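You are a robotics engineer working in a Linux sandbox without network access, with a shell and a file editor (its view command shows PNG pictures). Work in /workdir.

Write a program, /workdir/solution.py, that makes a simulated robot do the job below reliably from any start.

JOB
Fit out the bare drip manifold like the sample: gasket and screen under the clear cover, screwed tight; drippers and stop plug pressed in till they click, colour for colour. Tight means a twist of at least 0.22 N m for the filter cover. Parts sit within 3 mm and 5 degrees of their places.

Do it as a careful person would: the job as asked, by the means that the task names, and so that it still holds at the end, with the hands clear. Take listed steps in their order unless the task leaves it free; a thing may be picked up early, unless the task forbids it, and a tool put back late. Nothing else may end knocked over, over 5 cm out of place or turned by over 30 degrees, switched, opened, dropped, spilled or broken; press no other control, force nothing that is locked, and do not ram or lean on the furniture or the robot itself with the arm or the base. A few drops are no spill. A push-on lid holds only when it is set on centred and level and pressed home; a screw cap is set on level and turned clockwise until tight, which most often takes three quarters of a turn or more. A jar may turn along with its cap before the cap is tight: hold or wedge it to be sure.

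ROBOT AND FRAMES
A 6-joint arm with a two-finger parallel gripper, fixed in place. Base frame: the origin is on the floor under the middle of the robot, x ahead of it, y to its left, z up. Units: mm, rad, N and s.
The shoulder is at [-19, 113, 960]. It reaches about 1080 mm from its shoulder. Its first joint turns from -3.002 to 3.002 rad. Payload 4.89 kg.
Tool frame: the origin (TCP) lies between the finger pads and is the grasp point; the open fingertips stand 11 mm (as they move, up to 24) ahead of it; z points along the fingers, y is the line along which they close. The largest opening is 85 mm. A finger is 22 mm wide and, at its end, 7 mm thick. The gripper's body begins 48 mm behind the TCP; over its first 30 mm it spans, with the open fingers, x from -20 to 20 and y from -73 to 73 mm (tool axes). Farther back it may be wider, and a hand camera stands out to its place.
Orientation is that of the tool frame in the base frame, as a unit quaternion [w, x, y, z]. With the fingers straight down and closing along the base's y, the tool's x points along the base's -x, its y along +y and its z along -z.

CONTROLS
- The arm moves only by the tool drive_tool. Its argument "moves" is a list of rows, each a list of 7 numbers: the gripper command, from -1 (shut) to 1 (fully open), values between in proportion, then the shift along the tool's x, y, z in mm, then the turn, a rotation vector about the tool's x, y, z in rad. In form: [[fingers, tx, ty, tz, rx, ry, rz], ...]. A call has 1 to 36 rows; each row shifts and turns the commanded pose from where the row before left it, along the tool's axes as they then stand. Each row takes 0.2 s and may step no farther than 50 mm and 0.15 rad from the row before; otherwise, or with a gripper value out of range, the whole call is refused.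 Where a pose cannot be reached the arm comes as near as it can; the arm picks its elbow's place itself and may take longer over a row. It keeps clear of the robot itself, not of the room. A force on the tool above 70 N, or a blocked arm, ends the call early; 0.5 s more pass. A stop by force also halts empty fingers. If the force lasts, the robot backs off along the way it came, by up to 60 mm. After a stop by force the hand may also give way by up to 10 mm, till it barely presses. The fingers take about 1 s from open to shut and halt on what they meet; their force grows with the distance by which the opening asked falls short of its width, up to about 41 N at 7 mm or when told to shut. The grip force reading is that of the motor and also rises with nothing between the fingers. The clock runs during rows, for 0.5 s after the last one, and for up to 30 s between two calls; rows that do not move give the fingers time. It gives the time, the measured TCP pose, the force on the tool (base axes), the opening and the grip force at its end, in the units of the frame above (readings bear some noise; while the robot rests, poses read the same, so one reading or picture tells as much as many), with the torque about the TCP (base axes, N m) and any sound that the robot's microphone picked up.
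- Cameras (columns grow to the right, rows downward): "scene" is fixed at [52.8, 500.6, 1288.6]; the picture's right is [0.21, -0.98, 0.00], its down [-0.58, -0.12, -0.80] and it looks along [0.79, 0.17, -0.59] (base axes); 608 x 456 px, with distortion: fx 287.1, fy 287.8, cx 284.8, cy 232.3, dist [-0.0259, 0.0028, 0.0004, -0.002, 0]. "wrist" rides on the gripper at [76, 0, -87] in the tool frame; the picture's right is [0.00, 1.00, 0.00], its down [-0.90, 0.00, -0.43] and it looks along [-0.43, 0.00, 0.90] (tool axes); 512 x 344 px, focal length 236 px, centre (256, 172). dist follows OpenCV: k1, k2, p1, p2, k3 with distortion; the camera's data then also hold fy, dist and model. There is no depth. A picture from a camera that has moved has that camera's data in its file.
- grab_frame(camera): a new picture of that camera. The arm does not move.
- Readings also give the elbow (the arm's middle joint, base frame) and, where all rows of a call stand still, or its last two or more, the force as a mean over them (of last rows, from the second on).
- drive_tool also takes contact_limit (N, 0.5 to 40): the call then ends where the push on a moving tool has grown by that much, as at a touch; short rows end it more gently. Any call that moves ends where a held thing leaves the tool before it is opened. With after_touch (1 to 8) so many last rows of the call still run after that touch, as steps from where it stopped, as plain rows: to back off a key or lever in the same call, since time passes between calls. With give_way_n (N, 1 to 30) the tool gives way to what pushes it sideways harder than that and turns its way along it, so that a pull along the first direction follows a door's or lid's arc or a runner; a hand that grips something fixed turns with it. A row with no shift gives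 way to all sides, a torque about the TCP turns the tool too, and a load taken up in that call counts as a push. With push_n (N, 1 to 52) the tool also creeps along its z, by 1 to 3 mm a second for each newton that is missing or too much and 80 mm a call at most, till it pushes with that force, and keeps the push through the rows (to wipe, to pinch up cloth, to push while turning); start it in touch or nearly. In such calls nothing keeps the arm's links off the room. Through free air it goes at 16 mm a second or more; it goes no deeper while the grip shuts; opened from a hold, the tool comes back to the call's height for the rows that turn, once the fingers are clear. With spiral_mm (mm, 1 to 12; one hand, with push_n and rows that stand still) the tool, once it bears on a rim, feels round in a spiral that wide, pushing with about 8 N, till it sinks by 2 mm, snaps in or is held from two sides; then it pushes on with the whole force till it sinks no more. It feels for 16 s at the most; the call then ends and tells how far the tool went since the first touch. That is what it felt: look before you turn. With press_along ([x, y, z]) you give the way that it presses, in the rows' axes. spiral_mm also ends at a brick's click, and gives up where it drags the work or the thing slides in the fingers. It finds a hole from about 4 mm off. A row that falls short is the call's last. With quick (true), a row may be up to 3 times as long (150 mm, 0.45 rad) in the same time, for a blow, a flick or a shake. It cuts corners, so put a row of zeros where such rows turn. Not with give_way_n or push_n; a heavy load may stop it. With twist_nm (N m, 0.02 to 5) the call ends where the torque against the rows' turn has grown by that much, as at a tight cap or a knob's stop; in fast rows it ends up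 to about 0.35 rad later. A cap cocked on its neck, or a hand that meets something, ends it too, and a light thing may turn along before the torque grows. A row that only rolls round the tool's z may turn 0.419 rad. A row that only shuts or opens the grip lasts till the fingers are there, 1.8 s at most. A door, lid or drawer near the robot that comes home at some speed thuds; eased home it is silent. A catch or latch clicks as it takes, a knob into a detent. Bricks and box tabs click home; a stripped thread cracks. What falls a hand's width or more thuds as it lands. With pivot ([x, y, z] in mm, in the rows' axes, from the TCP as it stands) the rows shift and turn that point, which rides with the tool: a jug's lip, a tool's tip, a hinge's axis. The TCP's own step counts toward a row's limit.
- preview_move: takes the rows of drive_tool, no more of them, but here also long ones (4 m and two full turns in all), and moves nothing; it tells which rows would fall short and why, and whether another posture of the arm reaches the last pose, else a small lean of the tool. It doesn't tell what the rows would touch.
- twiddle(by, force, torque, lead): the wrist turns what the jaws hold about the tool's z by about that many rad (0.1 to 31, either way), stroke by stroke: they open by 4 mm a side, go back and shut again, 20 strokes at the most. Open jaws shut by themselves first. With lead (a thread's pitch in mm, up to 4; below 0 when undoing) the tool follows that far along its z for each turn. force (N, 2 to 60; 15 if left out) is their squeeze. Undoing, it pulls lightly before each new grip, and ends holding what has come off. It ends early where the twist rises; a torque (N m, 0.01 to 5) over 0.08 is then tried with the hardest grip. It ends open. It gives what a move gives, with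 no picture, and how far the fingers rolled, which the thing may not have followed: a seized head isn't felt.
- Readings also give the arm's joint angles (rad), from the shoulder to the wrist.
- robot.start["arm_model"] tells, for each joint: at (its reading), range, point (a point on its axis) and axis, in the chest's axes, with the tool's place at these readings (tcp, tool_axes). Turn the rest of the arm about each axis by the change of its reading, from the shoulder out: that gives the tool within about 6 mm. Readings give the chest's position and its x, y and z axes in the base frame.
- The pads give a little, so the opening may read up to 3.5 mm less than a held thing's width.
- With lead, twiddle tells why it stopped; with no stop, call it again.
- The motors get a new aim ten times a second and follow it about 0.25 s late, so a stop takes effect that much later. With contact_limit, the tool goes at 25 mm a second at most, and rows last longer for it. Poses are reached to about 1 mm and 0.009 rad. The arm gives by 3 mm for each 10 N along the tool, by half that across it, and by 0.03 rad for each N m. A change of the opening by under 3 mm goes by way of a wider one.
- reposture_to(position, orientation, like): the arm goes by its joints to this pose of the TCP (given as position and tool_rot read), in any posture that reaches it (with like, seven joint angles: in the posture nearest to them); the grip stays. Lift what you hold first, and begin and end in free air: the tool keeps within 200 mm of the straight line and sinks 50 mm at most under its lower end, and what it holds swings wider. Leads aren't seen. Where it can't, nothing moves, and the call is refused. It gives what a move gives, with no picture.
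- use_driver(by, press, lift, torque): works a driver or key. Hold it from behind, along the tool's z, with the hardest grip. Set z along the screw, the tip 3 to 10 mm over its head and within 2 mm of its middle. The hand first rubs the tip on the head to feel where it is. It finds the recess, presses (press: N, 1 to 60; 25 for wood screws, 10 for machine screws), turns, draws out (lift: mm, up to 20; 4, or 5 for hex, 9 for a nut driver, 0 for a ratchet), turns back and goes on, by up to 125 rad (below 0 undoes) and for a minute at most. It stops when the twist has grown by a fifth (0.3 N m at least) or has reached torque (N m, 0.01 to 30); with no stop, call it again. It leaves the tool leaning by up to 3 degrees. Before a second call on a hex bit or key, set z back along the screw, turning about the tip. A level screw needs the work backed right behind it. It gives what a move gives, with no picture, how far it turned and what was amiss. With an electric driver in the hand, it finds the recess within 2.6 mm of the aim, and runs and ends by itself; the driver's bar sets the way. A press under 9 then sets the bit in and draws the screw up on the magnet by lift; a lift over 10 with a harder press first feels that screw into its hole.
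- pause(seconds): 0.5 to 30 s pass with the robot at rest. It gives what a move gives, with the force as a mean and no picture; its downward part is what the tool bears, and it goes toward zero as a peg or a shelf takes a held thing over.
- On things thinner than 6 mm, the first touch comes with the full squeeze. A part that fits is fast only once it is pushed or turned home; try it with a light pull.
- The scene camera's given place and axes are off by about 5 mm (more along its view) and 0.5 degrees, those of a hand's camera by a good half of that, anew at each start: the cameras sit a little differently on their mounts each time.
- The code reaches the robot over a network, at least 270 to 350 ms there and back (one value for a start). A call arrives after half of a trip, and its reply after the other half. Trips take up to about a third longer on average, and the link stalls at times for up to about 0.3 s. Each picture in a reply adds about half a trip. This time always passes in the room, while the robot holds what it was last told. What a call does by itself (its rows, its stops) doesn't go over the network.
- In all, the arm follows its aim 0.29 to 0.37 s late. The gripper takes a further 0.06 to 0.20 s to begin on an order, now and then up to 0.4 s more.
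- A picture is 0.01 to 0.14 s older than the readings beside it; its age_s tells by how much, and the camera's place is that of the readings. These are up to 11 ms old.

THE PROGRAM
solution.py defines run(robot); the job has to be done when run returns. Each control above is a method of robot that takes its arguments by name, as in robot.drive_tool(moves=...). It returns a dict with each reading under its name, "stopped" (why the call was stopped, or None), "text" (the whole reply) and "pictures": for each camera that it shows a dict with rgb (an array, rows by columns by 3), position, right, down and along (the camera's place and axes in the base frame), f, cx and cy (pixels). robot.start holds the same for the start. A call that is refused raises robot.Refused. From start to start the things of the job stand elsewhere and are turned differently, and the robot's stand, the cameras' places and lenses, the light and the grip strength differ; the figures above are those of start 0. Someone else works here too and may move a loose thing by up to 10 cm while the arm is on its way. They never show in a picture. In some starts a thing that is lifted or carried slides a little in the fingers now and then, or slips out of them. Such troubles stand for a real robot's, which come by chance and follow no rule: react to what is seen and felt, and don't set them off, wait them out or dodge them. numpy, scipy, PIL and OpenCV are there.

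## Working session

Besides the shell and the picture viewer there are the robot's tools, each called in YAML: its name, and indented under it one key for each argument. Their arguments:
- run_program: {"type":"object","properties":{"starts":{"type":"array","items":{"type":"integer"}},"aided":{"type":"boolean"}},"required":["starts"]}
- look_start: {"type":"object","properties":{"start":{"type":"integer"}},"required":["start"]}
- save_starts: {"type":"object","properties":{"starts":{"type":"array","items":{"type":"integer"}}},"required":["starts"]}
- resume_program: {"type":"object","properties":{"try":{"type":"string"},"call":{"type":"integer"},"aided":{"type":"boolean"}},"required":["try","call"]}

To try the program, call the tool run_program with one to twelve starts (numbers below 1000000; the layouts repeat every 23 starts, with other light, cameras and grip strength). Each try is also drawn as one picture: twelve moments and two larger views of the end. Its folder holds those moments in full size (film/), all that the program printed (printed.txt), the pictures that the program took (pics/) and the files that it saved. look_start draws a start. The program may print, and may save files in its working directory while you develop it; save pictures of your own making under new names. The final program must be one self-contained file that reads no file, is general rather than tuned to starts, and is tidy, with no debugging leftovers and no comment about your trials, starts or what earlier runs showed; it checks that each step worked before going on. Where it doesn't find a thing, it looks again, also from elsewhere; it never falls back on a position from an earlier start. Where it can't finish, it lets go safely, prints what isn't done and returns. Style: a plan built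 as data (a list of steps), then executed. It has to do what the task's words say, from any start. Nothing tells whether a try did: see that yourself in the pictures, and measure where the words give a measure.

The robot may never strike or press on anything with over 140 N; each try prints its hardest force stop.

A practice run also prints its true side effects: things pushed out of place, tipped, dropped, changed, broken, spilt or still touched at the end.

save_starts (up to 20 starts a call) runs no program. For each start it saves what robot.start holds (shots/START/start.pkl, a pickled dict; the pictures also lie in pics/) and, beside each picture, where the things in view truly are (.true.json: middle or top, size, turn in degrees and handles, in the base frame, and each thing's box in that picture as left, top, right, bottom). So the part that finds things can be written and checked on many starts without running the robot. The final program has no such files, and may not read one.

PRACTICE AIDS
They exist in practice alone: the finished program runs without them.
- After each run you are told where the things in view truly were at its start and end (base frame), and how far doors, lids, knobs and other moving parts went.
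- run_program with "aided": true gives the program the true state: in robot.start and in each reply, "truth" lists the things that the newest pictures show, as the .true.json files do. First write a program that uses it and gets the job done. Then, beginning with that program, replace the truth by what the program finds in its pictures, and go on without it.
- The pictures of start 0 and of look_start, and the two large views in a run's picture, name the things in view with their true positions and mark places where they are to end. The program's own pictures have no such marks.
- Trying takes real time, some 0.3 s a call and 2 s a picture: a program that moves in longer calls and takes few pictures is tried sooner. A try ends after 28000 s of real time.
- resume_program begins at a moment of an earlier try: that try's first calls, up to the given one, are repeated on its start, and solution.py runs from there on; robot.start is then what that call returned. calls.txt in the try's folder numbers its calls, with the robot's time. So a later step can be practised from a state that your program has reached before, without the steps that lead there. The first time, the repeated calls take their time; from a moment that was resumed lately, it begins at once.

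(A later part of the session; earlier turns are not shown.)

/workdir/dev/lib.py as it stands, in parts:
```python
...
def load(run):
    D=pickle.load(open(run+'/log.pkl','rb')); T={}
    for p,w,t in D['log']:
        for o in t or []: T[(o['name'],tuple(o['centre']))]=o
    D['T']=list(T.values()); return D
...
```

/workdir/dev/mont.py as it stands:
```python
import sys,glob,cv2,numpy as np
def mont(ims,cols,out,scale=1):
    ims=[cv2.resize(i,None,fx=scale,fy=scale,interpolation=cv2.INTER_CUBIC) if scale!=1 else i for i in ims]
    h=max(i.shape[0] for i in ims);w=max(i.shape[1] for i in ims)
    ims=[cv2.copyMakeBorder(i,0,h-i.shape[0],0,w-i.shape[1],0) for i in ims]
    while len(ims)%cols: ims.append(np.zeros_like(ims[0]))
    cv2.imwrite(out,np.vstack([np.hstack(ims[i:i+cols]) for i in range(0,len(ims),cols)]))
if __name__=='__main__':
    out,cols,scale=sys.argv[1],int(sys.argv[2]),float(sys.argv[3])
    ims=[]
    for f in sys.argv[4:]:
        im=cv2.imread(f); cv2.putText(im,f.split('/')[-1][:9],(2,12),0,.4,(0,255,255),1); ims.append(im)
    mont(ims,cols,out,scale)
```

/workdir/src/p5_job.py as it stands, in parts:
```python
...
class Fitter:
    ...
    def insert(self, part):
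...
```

```bash
cd /workdir; sed -n 331,630p src/p5_job.py; cat src/t_scen.py src/t_log.py
```

```text
        return min(options, key=lambda option: option[0])[1:]

    def seat_for_planning(self, part):
        return self.bare.at(part.along, 0, part.kind.landing + (3 if part.kind is GASKET else 0))

    # -------- picking up and setting down

    def pick(self, part):
        arm = self.arm
        axes, hold = self.hold_for_turning(part) if part.tilt else self.hold_for_fitting(part)
        lowest = (part.foot + (hand_points(hold.width) - hold.foot) @ axes.T)[:, 2].min()
        off_the_table = max(self.table + 4 - lowest, 0)
        just_clear = part.points[:, 2].max() + 3 - lowest
        grasp = lambda over: foot - axes @ hold.foot + over * UP
        foot, part.foot = part.foot, None
        arm.opening = hold.opening
        self.travel(grasp(0), axes)
        self.lower(grasp(just_clear + 20), axes)
        if not part.tilt:
            foot = part.last_seen = self.confirmed(part, foot)
        arm.settle(grasp(just_clear), axes)
        arm.move(grasp(off_the_table), axes, pace=2.5, contact_limit=5)
        if arm.place[2] > grasp(off_the_table + 4)[2]:
            self.map_obstacle()
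            raise Setback(f"the fingers met something beside the {part.name}")
        if off_the_table:
            arm.grip(hold.width + 6)
            arm.move(grasp(-1.0), axes, pace=1.0, contact_limit=3)
        arm.grip(0)
        if not -3.5 < arm.width - hold.width < (6 if part.tilt else 3):
            raise Setback(f"the fingers did not close on the {part.name}")
        hold.foot = (foot - arm.place) @ arm.axes * [1, 0, 1]
        self.hold = hold
        self.check(arm.move(arm.place + 16 * UP, axes, pace=4.0))
        self.rise()

    def confirmed(self, part, foot):
        """The foot of a standing part as measured from near by."""
        view = self.picture()
        foot, share = fit_near(view, part, foot, level_grid((0, 0), 6, 0.5, 0.0).reshape(-1, 3))
        if share < 0.5 or self.mismatch(part, [view], foot) > 1.3:
            raise Setback(f"the {part.name} is not where it was")
        return foot

    def set_down(self):
        arm = self.arm
        place, axes = self.free_pose()
        self.travel(place, tool_axes(yaw_and_pitch(axes)[0], 0.0))
        self.travel(place, axes)
        self.lower(place + 20 * UP, axes)
        arm.move(place - 12 * UP, axes, pace=1.0, contact_limit=3)
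        self.check(None)
        self.press_down(2, 5)
        self.let_go()

    def let_go(self):
        hold = self.hold
        hold.part.last_seen = self.held_foot()
        self.arm.grip(hold.opening)
        self.hold = None
        self.check(self.arm.move(self.arm.place + 20 * UP, pace=5.0))
        self.rise()

    # -------- fitting

    def held_foot(self):
        return self.arm.place + self.arm.axes @ self.hold.foot

    def held_height(self):
        return self.held_foot()[2] - self.table

    def held_surface(self, view):
        """Points on the held part as it was when the view was taken."""
        return view.given_place + (self.hold.points() - CAMERA_AT) @ CAMERA_AXES @ view.given_axes.T

    def take_aim(self, leeway):
        """Measures where the part sits in the hand and where its seat is; tells whether the manifold has stayed put."""
        arm, part, view = self.arm, self.hold.part, self.picture()
        fingers, view.hidden = view.hidden, np.zeros_like(view.hidden)
        across = Frame(np.zeros(3), yaw_and_pitch(arm.axes)[0])
        shifts = across.at(*np.meshgrid(np.arange(-7, 7.1, 0.5), np.arange(-1.5, 1.6, 0.5))).reshape(-1, 3)
        foot, share = fit_near(view, part, self.held_foot(), shifts)
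        if share > 0.4:
            self.hold.foot = (foot - arm.place) @ arm.axes
        view.hidden = fingers
        view.hide(self.held_surface(view))
        frame, share = fit_manifold([view], self.bare, self.fitted_shapes(), part.along, yaw_stiffness=60)
        stayed = (share > 0.5 and flat_distance(frame.at(part.along), self.bare.at(part.along)) < 2.5
                  and not off_by_whole_ports([view], frame, self.fitted_shapes(), leeway))
        if stayed:
            self.bare = frame
        return stayed

    def press_down(self, force, rows, **options):
        self.arm.call("drive_tool", moves=[self.arm.row()] * rows, push_n=force,
                      press_along=[float(v) for v in -self.arm.axes[2]], **options)
        self.check(None)

    def clicked(self):
        return bool(self.arm.sounds) and any(word in self.arm.sounds[-1] for word in ("snap", "click"))

    def bring_over_seat(self, part):
        seat = self.seat_for_planning(part)
        axes, _ = self.best_axes(part, seat, self.hold.pitch, self.reliefs(seat, part))
        self.travel(seat - axes @ self.hold.foot, axes)
        return axes

    def insert(self, part):
        arm, kind = self.arm, part.kind
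        axes = self.bring_over_seat(part)
        if not self.take_aim(leeway=0.0):
            self.look_at_manifold()
            axes = self.bring_over_seat(part)
        over_seat = lambda height: self.bare.at(part.along, 0, height) - axes @ self.hold.foot
        self.check(arm.move(at_height(over_seat(0), arm.place[2]), axes))
        self.lower(over_seat(kind.entry + 10), axes)
        if not self.take_aim(leeway=0.1) and not self.hold.misses:
            self.hold.misses += 1
            raise Setback(f"the seat of the {part.name} is not where it was")
        arm.settle(over_seat(kind.entry + 2.5), axes, tolerance=0.4)
        arm.sounds.clear()
        arm.move(over_seat(kind.landing - 2), axes, pace=1.5, contact_limit=4)
        if self.held_height() > kind.landing + 2.5 and not self.clicked():
            self.press_down(8, 3, spiral_mm=3)
        self.check(None)
        if self.held_height() > kind.entry - 3 and not self.clicked():
            self.hold.foot -= np.clip(self.held_height() - kind.entry, 0, 15) * arm.axes[2]
            self.hold.misses += 1
            self.hold.set_down_at = 0.0 if self.hold.misses > 1 else None
            raise Setback(f"the {part.name} does not go in")
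        for force in (7, 11, 16) if kind is PRESS_IN else ():
            if not self.clicked():
                self.press_down(force, 5)
        part.fitted = kind is not PRESS_IN or self.clicked()
        self.let_go()
        if not part.fitted:
            raise Setback(f"the {part.name} does not click")

    def press_home(self, part):
        """Presses with shut fingers on a part that stands in its port."""
        arm, top = self.arm, self.bare.at(*part.seat) + part.whole.height * UP
        axes, _ = self.best_axes(part, top, 0.0, self.reliefs(top, part))
        place = top + fingertip(0) * UP
        arm.opening = 0
        self.travel(place, axes)
        self.lower(place + 20 * UP, axes)
        arm.settle(place + 12 * UP, axes)
        arm.sounds.clear()
        arm.move(place - 2 * UP, axes, pace=1.5, contact_limit=4)
        for force in (7, 12, 20):
            if not self.clicked():
                self.press_down(force, 5)
        home = self.clicked() or arm.place[2] < place[2] + 1.5
        self.rise()
        if not home:
            raise Setback(f"the {part.name} does not go home")

    def left_on_seat(self, part):
        """Whether a part that was last seen at its seat stands there, at home or a little higher."""
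        if flat_distance(part.last_seen, self.bare.at(part.along)) > 120:
            return False
        views = self.look_at_manifold(part.along)
        return any(self.seated(part, views, high) for high in (0, 4, 8))

    def fit(self, part):
        """Brings a part to its place; a toppled one is first stood up, by a quarter turn at a time."""
        if not part.fitted and not self.hold and part.foot is None and self.left_on_seat(part):
            if part.kind is PRESS_IN:
                self.press_home(part)
            part.fitted = True
        for _ in range(6):
            if not part.fitted and not self.hold:
                if part.foot is None:
                    self.search(part)
                self.pick(part)
            if self.hold and self.hold.set_down_at is not None:
                self.set_down()
            elif self.hold:
                self.insert(part)
        if not part.fitted:
            raise Setback(f"the {part.name} does not stay upright")
        if part.kind in (GASKET, SCREEN) and not self.seated(part, self.look_at_manifold(0.0)):
            part.fitted = False
            raise Setback(f"the {part.name} does not sit in its place")

    def screw_tight(self, cover):
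        arm = self.arm
        self.look_at_manifold(0.0)
        place = self.bare.at(0, 0, COVER.landing + 1) - tool_axes(0, 0) @ COVER.foot_in_hand(0.0)
        axes = min((tool_axes(yaw, 0.0) for yaw in np.radians(np.arange(0, 360, 10))),
                   key=lambda tool: abs(posture(place, tool)[1]))
        arm.opening = COVER.opening
        self.travel(place, axes)
        arm.settle(place + 31 * UP, axes)
        self.lower(place, axes)
        tight = False
        for _ in range(6):
            if not tight:
                stopped = arm.call("twiddle", by=25, force=25, torque=TIGHTENING_TORQUE, lead=THREAD_PITCH)
                tight = "torque" in (stopped or "") and abs(arm.state["fingers rolled"]) < 0.3
        arm.grip(COVER.opening + 4)
        self.rise()
        if not tight:
            raise Setback("the cover does not come tight")
        if not self.seated(cover, self.look_at_manifold(0.0)):
            raise Setback("the cover is not down on its gasket")

    # -------- checking

    def seated(self, part, views, high=0.0):
        """Whether the views show the part on its seat, or that much higher."""
        seat = self.bare.at(*part.seat) + high * UP
        foot, share = fit_upright(views, part.kind, seat)
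        return (share > (0.3 if part.kind is COVER else 0.5) and np.linalg.norm(foot - seat) < 3.5
                and self.mismatch(part, views, foot) < 1.3)

    def inspect(self):
        for part in self.parts:
            if not part.fitted:
                self.fit(part)
        views = self.look_at_manifold(PORTS[3])
        for part in self.parts:
            if part.kind is PRESS_IN:
                part.fitted = self.seated(part, views) or self.seated(part, self.look_at_manifold(part.along))
        if not all(part.fitted for part in self.parts):
            raise Setback("not on its seat: " + ", ".join(part.name for part in self.parts if not part.fitted))

    def draw_back(self):
        """Takes the hand up and away, with the part if it still holds one."""
        if not self.hold and self.arm.opening < 1:
            self.arm.grip(self.arm.width + 12)
        self.rise()

    def leave(self):
        if self.hold:
            self.hold.set_down_at = self.hold.set_down_at or 0.0
            self.set_down()
        self.rise()


# ---------------------------------------------------------------- the plan

@dataclass
class Step:
    title: str
    action: object
    arguments: tuple = ()
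    attempts: int = 3
    remedy: object = None  # what is done before a further attempt


SURVEY = [
    Step("find the bare manifold", Fitter.find_manifold, attempts=2),
    Step("calibrate the hand's camera on it", Fitter.calibrate_camera, remedy=Fitter.find_manifold),
    Step("look over the table", Fitter.survey),
    Step("read the sample", Fitter.read_sample, remedy=Fitter.look_beside_manifold),
    Step("pick out the loose parts", Fitter.identify_parts),
    Step("map what stands in the way", Fitter.map_clutter),
    Step("search for the parts that did not show", Fitter.find_the_rest, attempts=2),
]


def assembly(parts):
    plan = []
    for part in parts:
        plan.append(Step(f"fit the {part.name}", Fitter.fit, (part,), attempts=10, remedy=Fitter.look_at_manifold))
        if part.kind is COVER:
            plan.append(Step("screw the cover tight", Fitter.screw_tight, (part,)))
    return plan + [Step("inspect the ports", Fitter.inspect)]


def succeeds(title, action, *arguments):
    try:
        action(*arguments)
    except (Setback, ValueError, LookupError, cv2.error) as setback:
        print(f"setback: {title}: {setback}")
        return False
    return True


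def execute(fitter, plan):
    """Works through the plan; gives the steps that are not done."""
    for index, step in enumerate(plan):
        for attempt in range(step.attempts):
            if attempt and step.remedy:
                succeeds(step.title, step.remedy, fitter)
            if succeeds(step.title, step.action, fitter, *step.arguments):
                print(f"done: {step.title}")
                break
            succeeds("draw back", fitter.draw_back)
        else:
            return plan[index:]
    return []


def run(robot):
    fitter = Fitter(robot)
    left = execute(fitter, SURVEY) or execute(fitter, assembly(fitter.parts))
    succeeds("let go and stand clear", fitter.leave)
    print("not done: " + "; ".join(step.title for step in left) if left else "the manifold is fitted out")


def forced(name, value, action, *arguments):
    old = getattr(Fitter, name); setattr(Fitter, name, value)
    try: action(*arguments)
    finally: setattr(Fitter, name, old)


def lay(f, part):
    axes, _ = f.best_axes(part, part.foot, LOWEST_PITCH, f.reliefs(part.foot, part))
    hold = Hold(part, LOWEST_PITCH, part.kind.foot_in_hand(LOWEST_PITCH), -QUARTER)
    forced('hold_for_fitting', lambda s, p: (axes, hold), f.pick, part)
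    f.set_down()


def invert(f, part):
    lay(f, part); f.search(part)
    hold = Hold(part, LOWEST_PITCH - QUARTER, part.kind.toppled_foot_in_hand(LOWEST_PITCH, -QUARTER, part.foot[2] - f.table), -np.pi)
    forced('hold_for_turning', lambda s, p: (tool_axes(part.yaw + np.pi, LOWEST_PITCH), hold), f.pick, part)
    f.set_down()


def on_table(f, part):
    f.pick(part); f.hold.set_down_at = 0.0; f.set_down()


def against_holder(f, part):
    lay(f, part); f.search(part)
    T = None
    for _ in range(1):
        f.look(f.bare.at(120, -80, 10), 300)
        T = [t for t in f.robot.grab_frame(camera='wrist')['truth'] if t['name'] == 'dripper holder'][0]
    H = Frame(at_height(np.array(T['centre'], float), f.table), np.radians(T['yaw']))
    if H.local(f.bare.at(100))[1] < 0: H = Frame(H.origin, H.yaw + np.pi)
    others = [p.foot for p in f.parts if p.foot is not None and p is not part]
    u = max(np.arange(-90, 91, 5), key=lambda u: min([flat_distance(H.at(u, -27), o) for o in others] or [0]))
    height = part.foot[2] - f.table; best = None
    for side in (-1, 1):
        for aside in (-5, 5):
            foot = np.array([aside, -side * part.whole.height / 2, fingertip(part.whole.height) + 1.5 - height])
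            a0 = tool_axes(part.yaw + side * QUARTER, 0.0)
            for flip in (0, np.pi):
                a1 = tool_axes(H.yaw + QUARTER + flip, 0.0)
                if (aside * a1[:, 0]) @ heading(H.yaw + QUARTER) > 0:
                    place = H.at(u, -27.0, height) - a1 @ (foot * [1, 0, 1])
                    cost = strain(place, a1, f.table) + strain(part.foot - a0 @ foot, a0, f.table)
                    if best is None or cost < best[0]: best = cost, a0, Hold(part, QUARTER, foot, QUARTER, True), place, a1
    forced('hold_for_turning', lambda s, p: best[1:3], f.pick, part)
    forced('free_pose', lambda s: best[3:], f.set_down)


def half_in(f, part):
    f.pick(part)
    arm, kind = f.arm, part.kind
    axes = f.bring_over_seat(part); f.take_aim(0.0)
    over = lambda h: f.bare.at(part.along, 0, h) - axes @ f.hold.foot
    f.lower(over(kind.entry + 10), axes); f.take_aim(0.1); arm.settle(over(kind.entry + 2.5), axes, tolerance=0.4)
    arm.move(over(kind.entry - 3.5), axes, pace=1.5, contact_limit=4)
    f.let_go()


def drop(f, part):
    f.pick(part); f.hold.set_down_at = 0.0
    place, axes = f.free_pose(); f.travel(place, axes); f.lower(place + 35 * UP, axes); f.let_go()


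def misplace(along, left, turn):
    def act(f, part):
        f.pick(part)
        f.bare = Frame(f.bare.at(100 + along, left) - 100 * heading(f.bare.yaw + turn), f.bare.yaw + turn)
    return act


_assembly = assembly


def assembly(parts):
    tricks = dict(zip(parts, (on_table, misplace(48, 0, 0), lay, misplace(24, 0, 0), half_in, against_holder, misplace(-40, 30, 0.2), drop, None, invert)))
    plan = []
    for step in _assembly(parts):
        if step.title.startswith('fit') and tricks[step.arguments[0]]:
            trick = tricks[step.arguments[0]]
            plan.append(Step('trick', lambda f, p, trick=trick: (print('  TRICK', trick.__name__), succeeds('trick', trick, f, p) or f.draw_back()), step.arguments, attempts=1))
        plan.append(step)
    return plan


_run = run


def run(robot):
    import pickle, traceback, time
    np.set_printoptions(suppress=True, linewidth=200, precision=2)
    log, G = [], globals()

    class R:
        def __getattr__(s, k):
            v = getattr(robot, k)
            if k in ('start', 'Refused'): return v
            def f(**a):
                r = v(**a)
                log.append(('call', k, a, r))
                st = r.get('stopped')
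                if k != 'grab_frame' and (st or r.get('heard') or k == 'twiddle' or 'push_n' in a or 'out of reach' in r['text']):
                    print('    #%d' % sum(e[0] == 'call' for e in log), k, {x: y for x, y in a.items() if x not in ('moves', 'press_along')}, r['position'], r.get('mean force', r['force']), r['gripper_width'], r.get('heard', ''), r.get('fingers rolled', ''), (st or '')[:75], 'REACH ' + r['text'][r['text'].index('out of reach'):][:200] if 'out of reach' in r['text'] else '')
                return r
            return f
    state = {'in': []}
    def wrap_method(name):
        inner = getattr(Fitter, name)
        def outer(self, *a, **k):
            state['f'] = self
            log.append(('enter', name, [getattr(x, 'name', str(x)[:40]) for x in a], {})); state.setdefault('in', []).append(name)
            try: return inner(self, *a, **k)
            finally:
                state['in'].pop()
                log.append(('leave', name, dict(mount=self.mount, bare=self.bare and (self.bare.origin, self.bare.yaw), sample=self.sample and (self.sample.origin, self.sample.yaw), hold=self.hold and (self.hold.part.name, self.hold.pitch, self.hold.foot.copy()), parts=[(p.name, p.foot, p.fitted, p.shade) for p in self.parts])))
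        setattr(Fitter, name, outer)
    for name in [n for n in vars(Fitter) if n in ('find_manifold', 'calibrate_camera', 'survey', 'read_sample', 'find_parts', 'pick', 'insert', 'take_aim', 'screw_tight', 'draw_back', 'seated', 'find_the_rest', 'press_home', 'map_obstacle', 'sightings', 'identify_parts', 'inspect', 'look_at_manifold', 'take_stock', 'set_down', 'search', 'examine', 'let_go')]: wrap_method(name)
    for step in SURVEY: step.action = getattr(Fitter, step.action.__name__)
    si = Fitter.sightings
    def sightings2(self, part, spot, *a):
        R = si(self, part, spot, *a)
        print('    sightings', part.name, np.round(spot), a[:2], ' | '.join('%s y%.0f t%.0f s%.2f' % (np.round(r.foot, 1), np.degrees(r.yaw), np.degrees(r.tilt), r.score) for r in R[:4]))
        return R
    Fitter.sightings = sightings2
    def succeeds2(title, action, *arguments):
        def traced(*a):
            try: action(*a)
            except Setback: raise
            except Exception: print('BUG', traceback.format_exc()); raise
        return su(title, traced, *arguments)
    su = succeeds; G['succeeds'] = succeeds2
    fu, fm, fn = fit_upright, fit_manifold, fit_near
    def fit_near2(view, part, foot, *a, **k):
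        x, s = fn(view, part, foot, *a, **k)
        print('    %s part d(tool)' % state['in'][-1], (x - foot) @ state['f'].arm.axes, 'share %.2f' % s, 'mis %.2f' % state['f'].mismatch(part, [view], x), 'w', state['f'].arm.width, 'pitch %.0f' % np.degrees(yaw_and_pitch(state['f'].arm.axes)[1]))
        return x, s
    def fit_upright2(views, kind, foot, *a, **k):
        x, s = fu(views, kind, foot, *a, **k)
        if state['in'] and state['in'][-1] == 'seated':
            p = min([p for p in state['f'].parts if p.kind is kind], key=lambda p: flat_distance(state['f'].bare.at(*p.seat), foot))
            print('    seated', p.name.split()[0], x - foot, 'share %.2f' % s, 'mis %.2f' % state['f'].mismatch(p, views, x))
        return x, s
    def fit_manifold2(views, frame, *a, **k):
        x, s = fm(views, frame, *a, **k)
        if state['in'] and state['in'][-1] in ('take_aim', 'look_at_manifold'):
            al = state['f'].hold.part.along if state['f'].hold else 0
            print('    %s manifold d(tool)' % state['in'][-1], (x.at(al) - frame.at(al)) @ state['f'].arm.axes, 'dyaw %.2f share %.2f' % (np.degrees(x.yaw - frame.yaw), s))
        return x, s
    G['fit_upright'], G['fit_manifold'], G['fit_near'] = fit_upright2, fit_manifold2, fit_near2
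    out = open('trace.txt', 'w'); import builtins
    def tee(*a, **k):
        builtins.print(*a, file=out, flush=True)
        if not str(a[0]).startswith(('  ', 'done')): builtins.print(*a)
    G['print'] = tee
    try: _run(R())
    except Exception: print(traceback.format_exc())
    print('t', state['f'].arm.state['t'], 'pics', sum(e[1] == 'grab_frame' for e in log), 'cpu', round(time.process_time()))
    pickle.dump(log, open('log.pkl', 'wb'))
```

```bash
cd /workdir; ls runs | tail -14; cat dev/calls.py dev/lib.py; grep -n -A45 "TRICK against_holder" runs/024_*66/trace.txt | cut -c1-260
```

```text
023_start79
023_start80
023_start81
023_start82
023_start83
023_start84
023_start85
023_start86
024_start63
024_start66
024_start68
024_start81
024_start82
024_start85
import sys,pickle,numpy as np
exec(open('/workdir/src/p0_base.py').read())
np.set_printoptions(suppress=True,precision=1,linewidth=200)
L=[e for e in pickle.load(open('/workdir/runs/%s/log.pkl'%sys.argv[1],'rb')) if e[0]=='call']
for rng in sys.argv[2:]:
  a,b=map(int,rng.split('-')); print()
  for n in range(a,b+1):
    e=L[n-1]; r=e[3]
    if 'position' not in r: continue
    A=Rotation.from_quat(np.roll(r['tool_rot'],-1)).as_matrix(); P=np.array(r['position']); tip=P+20*A[:,2]
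    T=[t for t in r.get('truth') or [] if t['name'].split()[-1] in('plug','dripper','screen','cover','gasket')]
    t=min(T,key=lambda t:np.linalg.norm(np.array(t['centre'])-tip)) if T else None
    print(n,'t%.0f'%r['t'],e[1][:5],len(e[2].get('moves',[])),P,np.degrees(yaw_and_pitch(A)).round(),'F',r['force'],'w',r['gripper_width'],r['grip_force'],t and (t['name'][-6:],str((np.array(t['centre'])-P)@A),t['tilt']),r.get('heard',''),(r['stopped'] or '')[:40])
import glob,pickle,json,sys,time
sys.path.insert(0,'/workdir/dev')
from mont import mont
exec(''.join(open(f).read() for f in sorted(glob.glob('/workdir/src/p?_*.py'))))
def load(run):
    D=pickle.load(open(run+'/log.pkl','rb')); T={}
    for p,w,t in D['log']:
        for o in t or []: T[(o['name'],tuple(o['centre']))]=o
    D['T']=list(T.values()); return D
RUNS=sorted(glob.glob('/workdir/runs/01[45]_*'))
def true_frame(D,name='bare'):
    m=[t for t in D['T'] if t['name'].startswith(name)][0]; y=np.radians(m['yaw'])
    return Frame(at_height(np.array(m['centre'])-89*heading(y)-3*heading(y+np.pi/2),740),y)
def draw(view,sets,c=None,half=0,scale=1):
    im=np.clip(view.rgb,0,255).astype(np.uint8)[...,::-1]; im=cv2.resize(im,None,fx=scale,fy=scale,interpolation=cv2.INTER_CUBIC)
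    for pts in sets:
        for q in view.project(pts): 
            if abs(q).max()<2000: cv2.circle(im,tuple(int(round((a+.5)*scale-.5)) for a in q),1 if scale>2 else 0,(0,255,0),-1)
    if c is not None:
        q=(view.project(np.array(c,float))*scale).astype(int); h=int(half*scale)
        im=cv2.copyMakeBorder(im,h,h,h,h,0); q=np.clip(q,0,view.size*scale-1).astype(int); im=im[q[1]:q[1]+2*h,q[0]:q[0]+2*h]
    return im
def views_of(run,mount=None):
    out=[]
    for f in sorted(glob.glob(run+'/pics/*_wrist.json'), key=lambda f:int(f.split('/')[-1].split('_')[0])):
        J=json.load(open(f)); J['rgb']=cv2.imread(f[:-4]+'png')[...,::-1].copy(); v=View(J,mount); v.name=f.split('/')[-1][:-11]; out.append(v)
    return out
def restore(run,upto='find_parts',nth=0):
    """A Fitter as it was when the named method ended, with the views taken till then."""
    L=pickle.load(open('/workdir/runs/%s/log.pkl'%run,'rb')); V=[]; f=Fitter.__new__(Fitter); f.hold=None; on=False; w=85; T={}
    for e in L:
        if e[0]=='enter' and e[1]=='calibrate_camera': on=True
        if e[0]=='call':
            w=e[3].get('gripper_width',w)
            for t in e[3].get('truth') or []: T[(t['name'],tuple(np.round(np.array(t['centre'])/10)))]=t
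            if on and e[1]=='grab_frame': V.append((e[3]['pictures']['wrist'],w))
        if e[0]=='leave' and (e[1]==upto or (upto,e[1])==('find_parts','find_the_rest')):
            nth-=1
            if nth<0: S=e[2]; break
    f.mount=S['mount']; f.bare=Frame(*S['bare']); f.sample=Frame(*S['sample']); f.table=f.bare.origin[2]; f.views=[View(p,f.mount,w) for p,w in V]; f.truth=list(T.values())
    f.parts=[]
    for name,foot,fitted,sh in S['parts']:
        k,wh={'gasket':(GASKET,GASKET.shape),'screen':(SCREEN,WHOLE_SCREEN),'cover':(COVER,WHOLE_COVER),'stop plug':(PRESS_IN,WHOLE_PLUG)}.get(name,(PRESS_IN,WHOLE_DRIPPER))
        al=0.0 if k is not PRESS_IN else PORTS[2] if name=='stop plug' else PORTS[int(name[-1])-1]
        p=Part(name,k,al,sh,wh); p.foot=p.last_seen=foot; p.fitted=fitted; f.parts.append(p)
    f.log=L
    return f
122:  TRICK against_holder
123-    pick part d(tool) [-0.49 -0.28  0.28] share 0.93 mis 0.20 w 28.0 pitch -30
124-    #443 drive_tool {'contact_limit': 3} [292.0, 539.5, 761.6] [0.1, -0.7, -0.2] 15.4   stopped in row 17: the force on the tool changed by as much as was asked; t 
125-    #444 drive_tool {'push_n': 2} [292.0, 539.6, 761.5] [-0.1, -0.13, 2.75] 15.4    
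126-    sightings dripper of port 5 [252. 540. 753.] (220, 290) [250.6 551.8 747.6] y168 t90 s0.86
127-    sightings dripper of port 5 [251. 552. 748.] (66, 200) [250.7 552.  747.6] y168 t90 s0.95
128-    #473 drive_tool {'contact_limit': 5} [267.0, 544.1, 772.9] [0.1, -0.1, 1.0] 49.2   stopped in row 7: the force on the tool changed by as much as was asked; th 
129-    #474 drive_tool {'push_n': 6} [267.2, 544.0, 772.7] [-0.29, -1.23, 5.25] 49.2    
130-setback: trick: the fingers met something beside the dripper of port 5
131-done: trick
132-    sightings dripper of port 5 [251. 552. 748.] (220, 290) [250.7 552.  747.6] y168 t90 s0.89
133-    sightings dripper of port 5 [251. 552. 748.] (66, 200) [250.7 551.9 747.6] y168 t90 s0.95
134-    #497 drive_tool {'contact_limit': 5} [278.8, 545.1, 776.5] [0.2, -0.1, 0.9] 28.0   stopped in row 6: the force on the tool changed by as much as was asked; th 
135-    #498 drive_tool {'push_n': 6} [279.2, 545.4, 776.1] [0.68, -1.04, 4.89] 28.0    
136-setback: fit the dripper of port 5: the fingers met something beside the dripper of port 5
137-    look_at_manifold manifold d(tool) [-0.3  -0.21 -0.02] dyaw -0.02 share 0.82
138-    look_at_manifold manifold d(tool) [-0.12 -0.07 -0.01] dyaw -0.17 share 0.82
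139-    sightings dripper of port 5 [251. 552. 748.] (220, 290) [250.7 552.  747.6] y168 t90 s0.89
140-    sightings dripper of port 5 [251. 552. 748.] (66, 200) [250.8 551.9 747.6] y168 t90 s0.95
141-    #532 drive_tool {'contact_limit': 5} [278.5, 546.3, 776.8] [0.6, 0.3, 1.9] 28.0   stopped in row 7: the force on the tool changed by as much as was asked; th 
142-    #533 drive_tool {'push_n': 6} [278.7, 546.3, 776.6] [-0.18, -0.89, 4.3] 28.0    
143-setback: fit the dripper of port 5: the fingers met something beside the dripper of port 5
144-    look_at_manifold manifold d(tool) [-0.   -0.04 -0.  ] dyaw -0.02 share 0.82
145-    look_at_manifold manifold d(tool) [0.28 0.37 0.02] dyaw 0.14 share 0.82
146-    look_at_manifold manifold d(tool) [-0.44 -0.04 -0.03] dyaw -0.07 share 0.82
147-    sightings dripper of port 5 [251. 552. 748.] (220, 290) [250.7 551.9 747.6] y168 t90 s0.88
148-    sightings dripper of port 5 [251. 552. 748.] (66, 200) [250.6 552.1 747.6] y168 t90 s0.96
149-    #565 drive_tool {'contact_limit': 5} [279.8, 545.8, 776.1] [0.4, 1.1, -0.2] 28.0   stopped in row 7: the force on the tool changed by as much as was asked; th 
150-    #566 drive_tool {'push_n': 6} [279.9, 545.2, 775.4] [-0.14, -0.4, 4.65] 28.0    
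151-setback: fit the dripper of port 5: the fingers met something beside the dripper of port 5
152-    look_at_manifold manifold d(tool) [ 0.02 -0.12  0.  ] dyaw 0.01 share 0.83
153-    look_at_manifold manifold d(tool) [-0.54 -0.02 -0.03] dyaw -0.06 share 0.83
154-    sightings dripper of port 5 [251. 552. 748.] (220, 290) [250.8 551.9 747.6] y168 t90 s0.90
155-    sightings dripper of port 5 [251. 552. 748.] (66, 200) [250.6 551.9 747.6] y168 t90 s0.95
156-    #601 drive_tool {'contact_limit': 5} [277.5, 545.9, 777.0] [1.3, -0.3, -0.2] 28.0   stopped in row 5: the force on the tool changed by as much as was asked; th 
157-    #602 drive_tool {'push_n': 6} [277.3, 546.4, 776.6] [0.78, -0.95, 4.94] 28.0    
158-setback: fit the dripper of port 5: the fingers met something beside the dripper of port 5
159-    look_at_manifold manifold d(tool) [0.01 0.1  0.  ] dyaw -0.01 share 0.83
160-    look_at_manifold manifold d(tool) [0.28 0.39 0.02] dyaw 0.14 share 0.83
161-    look_at_manifold manifold d(tool) [-0.23 -0.16 -0.02] dyaw -0.08 share 0.83
162-    sightings dripper of port 5 [251. 552. 748.] (220, 290) [250.6 552.1 747.6] y168 t90 s0.90
163-    sightings dripper of port 5 [251. 552. 748.] (66, 200) [250.7 551.9 747.6] y168 t90 s0.96
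164-    #634 drive_tool {'contact_limit': 5} [279.2, 545.2, 775.0] [-0.6, 0.8, 0.0] 28.0   stopped in row 7: the force on the tool changed by as much as was asked; th 
165-    #635 drive_tool {'push_n': 6} [279.7, 545.6, 774.5] [0.61, -0.73, 4.86] 28.0    
166-setback: fit the dripper of port 5: the fingers met something beside the dripper of port 5
167-    look_at_manifold manifold d(tool) [-0.04  0.09 -0.  ] dyaw 0.04 share 0.82
```

```bash
cd /workdir; for r in 63 68 81 82 85; do echo == $r; grep -n -A22 "TRICK against_holder" runs/024_start$r/trace.txt | grep -v look_at_man | cut -c1-200; done; ls runs/024_start66 runs/024_start66/film
```

```text
== 63
90:  TRICK against_holder
91-    pick part d(tool) [-1.48  0.5   0.85] share 0.97 mis 0.22 w 27.9 pitch -30
92-    #371 drive_tool {'contact_limit': 3} [464.9, -794.5, 761.6] [0.0, 0.6, 0.1] 16.0   stopped in row 17: the force on the tool changed by as much as was asked; t 
93-    #372 drive_tool {'push_n': 2} [464.9, -794.5, 761.6] [-0.11, 0.38, 2.25] 16.0    
94-    sightings dripper of port 5 [ 504. -784.  754.] (220, 290) [ 497.2 -778.7  747.6] y20 t90 s0.91 | [ 432.2 -622.   747.6] y182 t90 s0.55
95-    sightings dripper of port 5 [ 497. -779.  748.] (66, 200) [ 496.9 -778.9  747.6] y19 t90 s0.97
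96-    #412 drive_tool {'contact_limit': 3} [272.1, -670.2, 763.3] [0.4, 0.4, 0.6] 36.0   stopped in row 23: the force on the tool changed by as much as was asked; t 
97-    #413 drive_tool {'push_n': 2} [272.1, -670.2, 763.3] [-0.17, 0.27, 2.16] 36.0    
98-done: trick
101-    seated dripper [ 1.08 -1.18 15.21] share 0.33 mis 3.65
102-    seated dripper [ 1.04 -1.08 11.61] share 0.35 mis 3.65
103-    seated dripper [ 1.3  -1.78  5.23] share 0.35 mis 3.65
104-    sightings dripper of port 5 [ 276. -670.  748.] (220, 290) [ 277.9 -651.3  747.6] y90 t90 s0.86
105-    sightings dripper of port 5 [ 278. -651.  748.] (66, 200) [ 277.8 -651.1  747.6] y91 t90 s0.93
106-    #448 drive_tool {'contact_limit': 5} [277.8, -667.6, 777.5] [0.1, -0.2, 0.6] 28.5   stopped in row 5: the force on the tool changed by as much as was asked; th 
107-    #449 drive_tool {'push_n': 6} [277.9, -667.6, 777.3] [-0.42, 1.76, 5.61] 28.5    
108-setback: fit the dripper of port 5: the fingers met something beside the dripper of port 5
== 68
86:  TRICK against_holder
87-    pick part d(tool) [-0.03 -1.19  0.02] share 1.00 mis 0.07 w 28.1 pitch -30
88-    #321 drive_tool {'contact_limit': 3} [680.8, -588.3, 761.8] [0.8, -0.1, 1.2] 15.4   stopped in row 17: the force on the tool changed by as much as was asked; t 
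89-    #322 drive_tool {'push_n': 2} [680.8, -588.4, 761.7] [0.08, 0.32, 2.81] 15.4    
90-    sightings dripper of port 5 [ 708. -561.  753.] (220, 290) [ 706.2 -563.2  748.2] y44 t90 s0.84
91-    sightings dripper of port 5 [ 706. -563.  748.] (66, 200) [ 706.  -563.1  748.2] y45 t90 s0.92
92-    #362 drive_tool {'contact_limit': 3} [584.7, -353.7, 764.2] [1.2, 0.2, 1.4] 35.9   stopped in row 24: the force on the tool changed by as much as was asked; t 
93-    #363 drive_tool {'push_n': 2} [584.7, -353.8, 764.1] [-0.17, -0.09, 2.0] 35.9    
94-done: trick
97-    seated dripper [-0.76 -0.38 11.49] share 0.23 mis 4.18
98-    seated dripper [-0.55 -0.18  6.36] share 0.24 mis 4.18
99-    seated dripper [-1.43  0.15  7.19] share 0.27 mis 4.18
100-    sightings dripper of port 5 [ 590. -353.  748.] (220, 290) [ 588.4 -336.6  748.2] y93 t90 s0.83
101-    sightings dripper of port 5 [ 588. -337.  748.] (66, 200) [ 588.1 -336.4  748.2] y93 t90 s0.84
102-    #398 drive_tool {'contact_limit': 5} [589.2, -364.6, 779.8] [-0.2, -0.4, 1.2] 27.4   stopped in row 5: the force on the tool changed by as much as was asked; th 
103-    #399 drive_tool {'push_n': 6} [589.5, -364.6, 779.8] [-0.72, 1.26, 5.33] 27.4    
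104-setback: fit the dripper of port 5: the fingers met something beside the dripper of port 5
== 81
96:  TRICK against_holder
97-    pick part d(tool) [ 0.48 -0.52 -0.28] share 0.92 mis 0.15 w 28.2 pitch -30
98-    #385 drive_tool {'contact_limit': 3} [725.8, 598.7, 761.5] [-0.1, 0.4, 1.3] 15.9   stopped in row 17: the force on the tool changed by as much as was asked; t 
99-    #386 drive_tool {'push_n': 2} [725.8, 598.7, 761.4] [-0.51, -0.12, 2.14] 15.9    
100-    sightings dripper of port 5 [707. 632. 753.] (220, 290) [704.6 631.3 747.5] y120 t90 s0.86
101-    sightings dripper of port 5 [705. 631. 748.] (66, 200) [704.9 631.5 747.5] y120 t90 s0.86
102-    #425 drive_tool {'contact_limit': 3} [489.3, 483.0, 763.0] [0.2, -0.2, 1.0] 36.0   stopped in row 23: the force on the tool changed by as much as was asked; t 
103-    #426 drive_tool {'push_n': 2} [489.3, 483.0, 763.0] [-0.09, -0.19, 2.08] 36.0    
104-done: trick
105-    sightings dripper of port 5 [489. 488. 747.] (220, 290) [470.1 488.4 747.5] y180 t90 s0.76 | [331.4 713.8 747.5] y194 t90 s0.60
106-    sightings dripper of port 5 [470. 488. 748.] (66, 200) [469.9 488.2 747.5] y180 t90 s0.83
107-    #451 drive_tool {'contact_limit': 5} [498.0, 488.0, 779.8] [-0.4, -0.3, -0.2] 28.6   stopped in row 4: the force on the tool changed by as much as was asked; th 
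108-    #452 drive_tool {'push_n': 6} [498.0, 488.0, 779.7] [-1.36, -0.84, 5.69] 28.6    
109-setback: fit the dripper of port 5: the fingers met something beside the dripper of port 5
112-    sightings dripper of port 5 [470. 488. 748.] (220, 290) [470.  488.2 747.5] y180 t90 s0.73
113-    sightings dripper of port 5 [470. 488. 748.] (66, 200) [470.  488.2 747.5] y180 t90 s0.83
114-    #485 drive_tool {'contact_limit': 5} [498.6, 487.5, 779.7] [0.2, 0.3, -0.1] 28.6   stopped in row 4: the force on the tool changed by as much as was asked; th 
115-    #486 drive_tool {'push_n': 6} [498.6, 487.4, 779.6] [-0.98, -0.91, 5.15] 28.6    
116-setback: fit the dripper of port 5: the fingers met something beside the dripper of port 5
== 82
90:  TRICK against_holder
91-    pick part d(tool) [ 0.12  0.91 -0.07] share 1.00 mis 0.14 w 28.0 pitch -30
92-    #359 drive_tool {'contact_limit': 3} [132.7, 835.8, 761.7] [0.5, 0.3, 0.5] 15.6   stopped in row 20: the force on the tool changed by as much as was asked; t 
93-    #360 drive_tool {'push_n': 2} [132.6, 835.8, 761.6] [0.26, -0.28, 2.46] 15.6    
94-    sightings dripper of port 5 [170. 826. 753.] (220, 290) [169.1 826.8 747.8] y346 t90 s0.83
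95-    sightings dripper of port 5 [169. 827. 748.] (66, 200) [168.9 826.7 747.8] y346 t90 s0.92
96-    #399 drive_tool {'contact_limit': 3} [380.1, 636.7, 763.2] [-0.2, 0.7, 0.7] 36.0   stopped in row 24: the force on the tool changed by as much as was asked; t 
97-    #400 drive_tool {'push_n': 2} [380.1, 636.6, 763.2] [-0.51, -0.89, 2.29] 36.0    
98-done: trick
99-    sightings dripper of port 5 [375. 637. 748.] (220, 290) [372.7 617.7 747.8] y269 t90 s0.85
100-    sightings dripper of port 5 [373. 618. 748.] (66, 200) [372.9 617.7 747.8] y269 t90 s0.90
101-    #426 drive_tool {'contact_limit': 5} [373.0, 646.8, 779.8] [0.0, 0.0, 1.2] 28.3   stopped in row 5: the force on the tool changed by as much as was asked; th 
102-    #427 drive_tool {'push_n': 6} [373.1, 646.8, 779.7] [-0.4, -0.82, 5.82] 28.3    
103-setback: fit the dripper of port 5: the fingers met something beside the dripper of port 5
106-    sightings dripper of port 5 [373. 618. 748.] (220, 290) [372.6 617.8 747.8] y269 t90 s0.81
107-    sightings dripper of port 5 [373. 618. 748.] (66, 200) [372.8 617.7 747.8] y269 t90 s0.89
108-    #460 drive_tool {'contact_limit': 5} [373.4, 646.9, 779.9] [-0.7, -0.2, 0.6] 28.3   stopped in row 5: the force on the tool changed by as much as was asked; th 
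109-    #461 drive_tool {'push_n': 6} [373.5, 646.9, 779.8] [0.48, -1.33, 5.84] 28.3    
110-setback: fit the dripper of port 5: the fingers met something beside the dripper of port 5
== 85
96:  TRICK against_holder
97-    pick part d(tool) [ 0.1   0.46 -0.06] share 0.92 mis 0.12 w 28.1 pitch -30
98-    #354 drive_tool {'contact_limit': 3} [902.0, -308.2, 761.5] [0.3, -0.1, 1.1] 15.2   stopped in row 18: the force on the tool changed by as much as was asked; t 
99-    #355 drive_tool {'push_n': 2} [902.1, -308.1, 761.5] [-0.54, 0.26, 2.51] 15.2    
100-    sightings dripper of port 5 [ 921. -275.  753.] (220, 290) [ 918.7 -275.9  747.5] y60 t90 s0.95
101-    sightings dripper of port 5 [ 919. -276.  748.] (66, 200) [ 918.8 -275.8  747.5] y61 t90 s0.96
102-    #394 drive_tool {'contact_limit': 3} [670.5, -138.0, 763.7] [0.5, -0.6, 0.4] 35.9   stopped in row 23: the force on the tool changed by as much as was asked; t 
103-    #395 drive_tool {'push_n': 2} [670.5, -138.0, 763.7] [-0.26, 0.02, 2.1] 35.9    
104-done: trick
105-    sightings dripper of port 5 [ 674. -134.  748.] (220, 290) [ 661.1 -120.2  747.5] y135 t90 s0.75 | [831.5  80.  747.5] y332 t90 s0.57
106-    sightings dripper of port 5 [ 661. -120.  748.] (66, 200) [ 661.2 -120.1  747.5] y135 t90 s0.82
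107-    #421 drive_tool {'contact_limit': 5} [682.0, -140.9, 779.8] [-0.3, 0.0, 1.1] 27.6   stopped in row 5: the force on the tool changed by as much as was asked; th 
108-    #422 drive_tool {'push_n': 6} [681.9, -140.8, 779.7] [-0.39, -0.08, 5.82] 27.6    
109-setback: fit the dripper of port 5: the fingers met something beside the dripper of port 5
112-    sightings dripper of port 5 [ 661. -120.  748.] (220, 290) [ 661.1 -120.1  747.5] y134 t90 s0.73
113-    sightings dripper of port 5 [ 661. -120.  748.] (66, 200) [ 661.3 -120.1  747.5] y134 t90 s0.82
114-    #454 drive_tool {'contact_limit': 5} [681.4, -140.6, 779.8] [-0.3, -0.2, 0.7] 27.6   stopped in row 5: the force on the tool changed by as much as was asked; th 
115-    #455 drive_tool {'push_n': 6} [681.5, -140.6, 779.8] [-1.11, 0.48, 6.14] 27.6    
116-setback: fit the dripper of port 5: the fingers met something beside the dripper of port 5
runs/024_start66:
calls.txt
film
film.png
log.pkl
pics
printed.txt
solution.py
trace.txt

runs/024_start66/film:
00_0s.png
01_55s.png
02_114s.png
03_204s.png
04_294s.png
05_487s.png
06_680s.png
07_1050s.png
08_1231s.png
09_1539s.png
10_1822s.png
11_2228s.png
```

```bash
cd /workdir; python - <<'E'
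import pickle,numpy as np
L=[e for e in pickle.load(open('runs/024_start66/log.pkl','rb')) if e[0]=='call']
T={}
for e in L[440:480]:
    for t in e[3].get('truth') or []: T[(t['name'],tuple(np.round(np.array(t['centre'])/10)))]=t
for t in T.values(): print(t['name'],t['centre'],t.get('size'),t.get('yaw'),t.get('tilt'))
for n in (474,498,533,566): print(L[n-1][3]['text'])
for i,e in enumerate(L[445:476]):
    if e[1]=='grab_frame': print(i+446)
E
```

```text
bare drip manifold [306.0, 719.0, 764.0] [248.0, 76.0, 49.0] 44.0 0
gasket [244.0, 654.0, 776.0] [51.0, 51.0, 4.0] 22.0 0
filter screen [244.0, 655.0, 803.0] [21.0, 21.0, 58.0] 27.0 0
filter cover [244.0, 654.0, 808.0] [49.0, 49.0, 60.0] -113.0 0
dripper [347.0, 657.0, 762.0] [16.0, 16.0, 36.0] -47.0 0
dripper [472.0, 805.0, 758.0] [16.0, 16.0, 36.0] -134.0 0
stop plug [501.0, 845.0, 752.0] [16.0, 16.0, 24.0] 131.0 0
dripper [516.0, 799.0, 758.0] [16.0, 16.0, 36.0] -53.0 0
dripper [269.0, 542.0, 864.0] [16.0, 16.0, 36.0] 91.0 89
dripper [370.0, 776.0, 782.0] [16.0, 16.0, 36.0] -45.0 0
dripper [387.0, 793.0, 782.0] [16.0, 16.0, 36.0] -76.0 0
gasket rest [223.0, 530.0, 746.0] [60.0, 60.0, 12.0] 49.0 0
dripper holder [347.0, 657.0, 747.0] [248.0, 36.0, 14.0] 43.0 0
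sample drip manifold [237.0, 795.0, 789.0] [248.0, 76.0, 98.0] 45.0 0
mouldy soil block [85.0, 750.0, 761.0] [45.0, 45.0, 43.0] -25.0 0
vermiculite cup [57.0, 905.0, 783.0] [76.0, 74.0, 85.0] -45.0 0
dripper [267.0, 540.0, 768.0] [16.0, 16.0, 36.0] 91.0 89
dripper [267.0, 540.0, 752.0] [16.0, 16.0, 36.0] 90.0 89
dripper [268.0, 547.0, 748.0] [16.0, 16.0, 36.0] 78.0 91
plastic plant pot [-49.0, 813.0, 785.0] [100.0, 100.0, 90.0] -45.0 0
t: 1241.5
position: [267.2, 544.0, 772.7]
tool_rot: [-0.001, -0.628, 0.778, 0.001]
force: [-0.5, -0.4, 6.0]
mean force: [-0.29, -1.23, 5.25]
moment: [-0.06, 0.18, 0.01]
gripper_width: 49.2
grip_force: 0.6
joint angles: [0.972, 0.552, 0.0, 1.918, 2.47, 1.567, -0.386]
elbow: [181.6, 187.0, 1324.5]
joints allow a turn about the tool's z of: [3.316, -2.618]
chest position: [0.1, -0.2, 960.0]
chest axes: [[1.0, 0.0, 0.0], [0.0, 1.0, 0.0001], [0.0, -0.0001, 1.0]]
t: 1319.2
position: [279.2, 545.4, 776.1]
tool_rot: [-0.03, 0.96, -0.102, -0.258]
force: [0.1, -1.6, 4.9]
mean force: [0.68, -1.04, 4.89]
moment: [0.08, -0.03, 0.05]
gripper_width: 28.0
grip_force: 0.0
joint angles: [0.777, 0.618, 0.0, 1.789, 2.103, 1.136, -2.222]
elbow: [230.2, 175.6, 1307.7]
joints allow a turn about the tool's z of: [5.236, -0.698]
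chest position: [0.1, -0.2, 960.0]
chest axes: [[1.0, 0.0, 0.0], [0.0, 1.0, 0.0001], [0.0, -0.0001, 1.0]]
t: 1425.3
position: [278.7, 546.3, 776.6]
tool_rot: [-0.031, 0.959, -0.103, -0.261]
force: [-0.7, -0.2, 5.0]
mean force: [-0.18, -0.89, 4.3]
moment: [0.06, 0.02, 0.02]
gripper_width: 28.0
grip_force: 0.1
joint angles: [0.775, 0.62, 0.0, 1.787, 2.098, 1.131, -2.224]
elbow: [228.4, 176.8, 1306.0]
joints allow a turn about the tool's z of: [5.236, -0.698]
chest position: [0.1, -0.2, 960.0]
chest axes: [[1.0, 0.0, 0.0001], [0.0, 1.0, 0.0001], [-0.0001, -0.0001, 1.0]]
t: 1524.4
position: [279.9, 545.2, 775.4]
tool_rot: [-0.028, 0.96, -0.104, -0.257]
force: [0.3, -0.9, 3.5]
mean force: [-0.14, -0.4, 4.65]
moment: [0.09, 0.0, -0.01]
gripper_width: 28.0
grip_force: 0.6
joint angles: [0.775, 0.62, 0.0, 1.787, 2.1, 1.14, -2.22]
elbow: [229.6, 178.0, 1305.1]
joints allow a turn about the tool's z of: [5.236, -0.698]
chest position: [0.1, -0.2, 960.0]
chest axes: [[1.0, 0.0, 0.0], [0.0, 1.0, 0.0001], [0.0, -0.0001, 1.0]]
450
453
456
459
462
465
468
469
```

```bash
cd /workdir; ls runs/024_start66/pics | grep png | awk -F_ '$1>=450 && $1<=466' ; cat dev/mont.py; python - <<'E'
import sys; sys.path.insert(0,'dev')
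import pickle,numpy as np,cv2
ims=[]
for run,ns in (('024_start66',(459,462,465)),('024_start68',None),('024_start81',None)):
    L=[e for e in pickle.load(open('runs/%s/log.pkl'%run,'rb')) if e[0]=='call']
    lim={'024_start66':466,'024_start68':396,'024_start81':449}[run]
    g=[e for e in L[:lim] if e[1]=='grab_frame'][-3:]
    ims.append(np.hstack([np.array(e[3]['pictures']['wrist']['rgb'],np.uint8)[...,::-1] for e in g]))
cv2.imwrite('v/a.png',np.vstack(ims))
E
```

```text
451_wrist.png
454_wrist.png
466_wrist.png
import sys,glob,cv2,numpy as np
def mont(ims,cols,out,scale=1):
    ims=[cv2.resize(i,None,fx=scale,fy=scale,interpolation=cv2.INTER_CUBIC) if scale!=1 else i for i in ims]
    h=max(i.shape[0] for i in ims);w=max(i.shape[1] for i in ims)
    ims=[cv2.copyMakeBorder(i,0,h-i.shape[0],0,w-i.shape[1],0) for i in ims]
    while len(ims)%cols: ims.append(np.zeros_like(ims[0]))
    cv2.imwrite(out,np.vstack([np.hstack(ims[i:i+cols]) for i in range(0,len(ims),cols)]))
if __name__=='__main__':
    out,cols,scale=sys.argv[1],int(sys.argv[2]),float(sys.argv[3])
    ims=[]
    for f in sys.argv[4:]:
        im=cv2.imread(f); cv2.putText(im,f.split('/')[-1][:9],(2,12),0,.4,(0,255,255),1); ims.append(im)
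    mont(ims,cols,out,scale)
```

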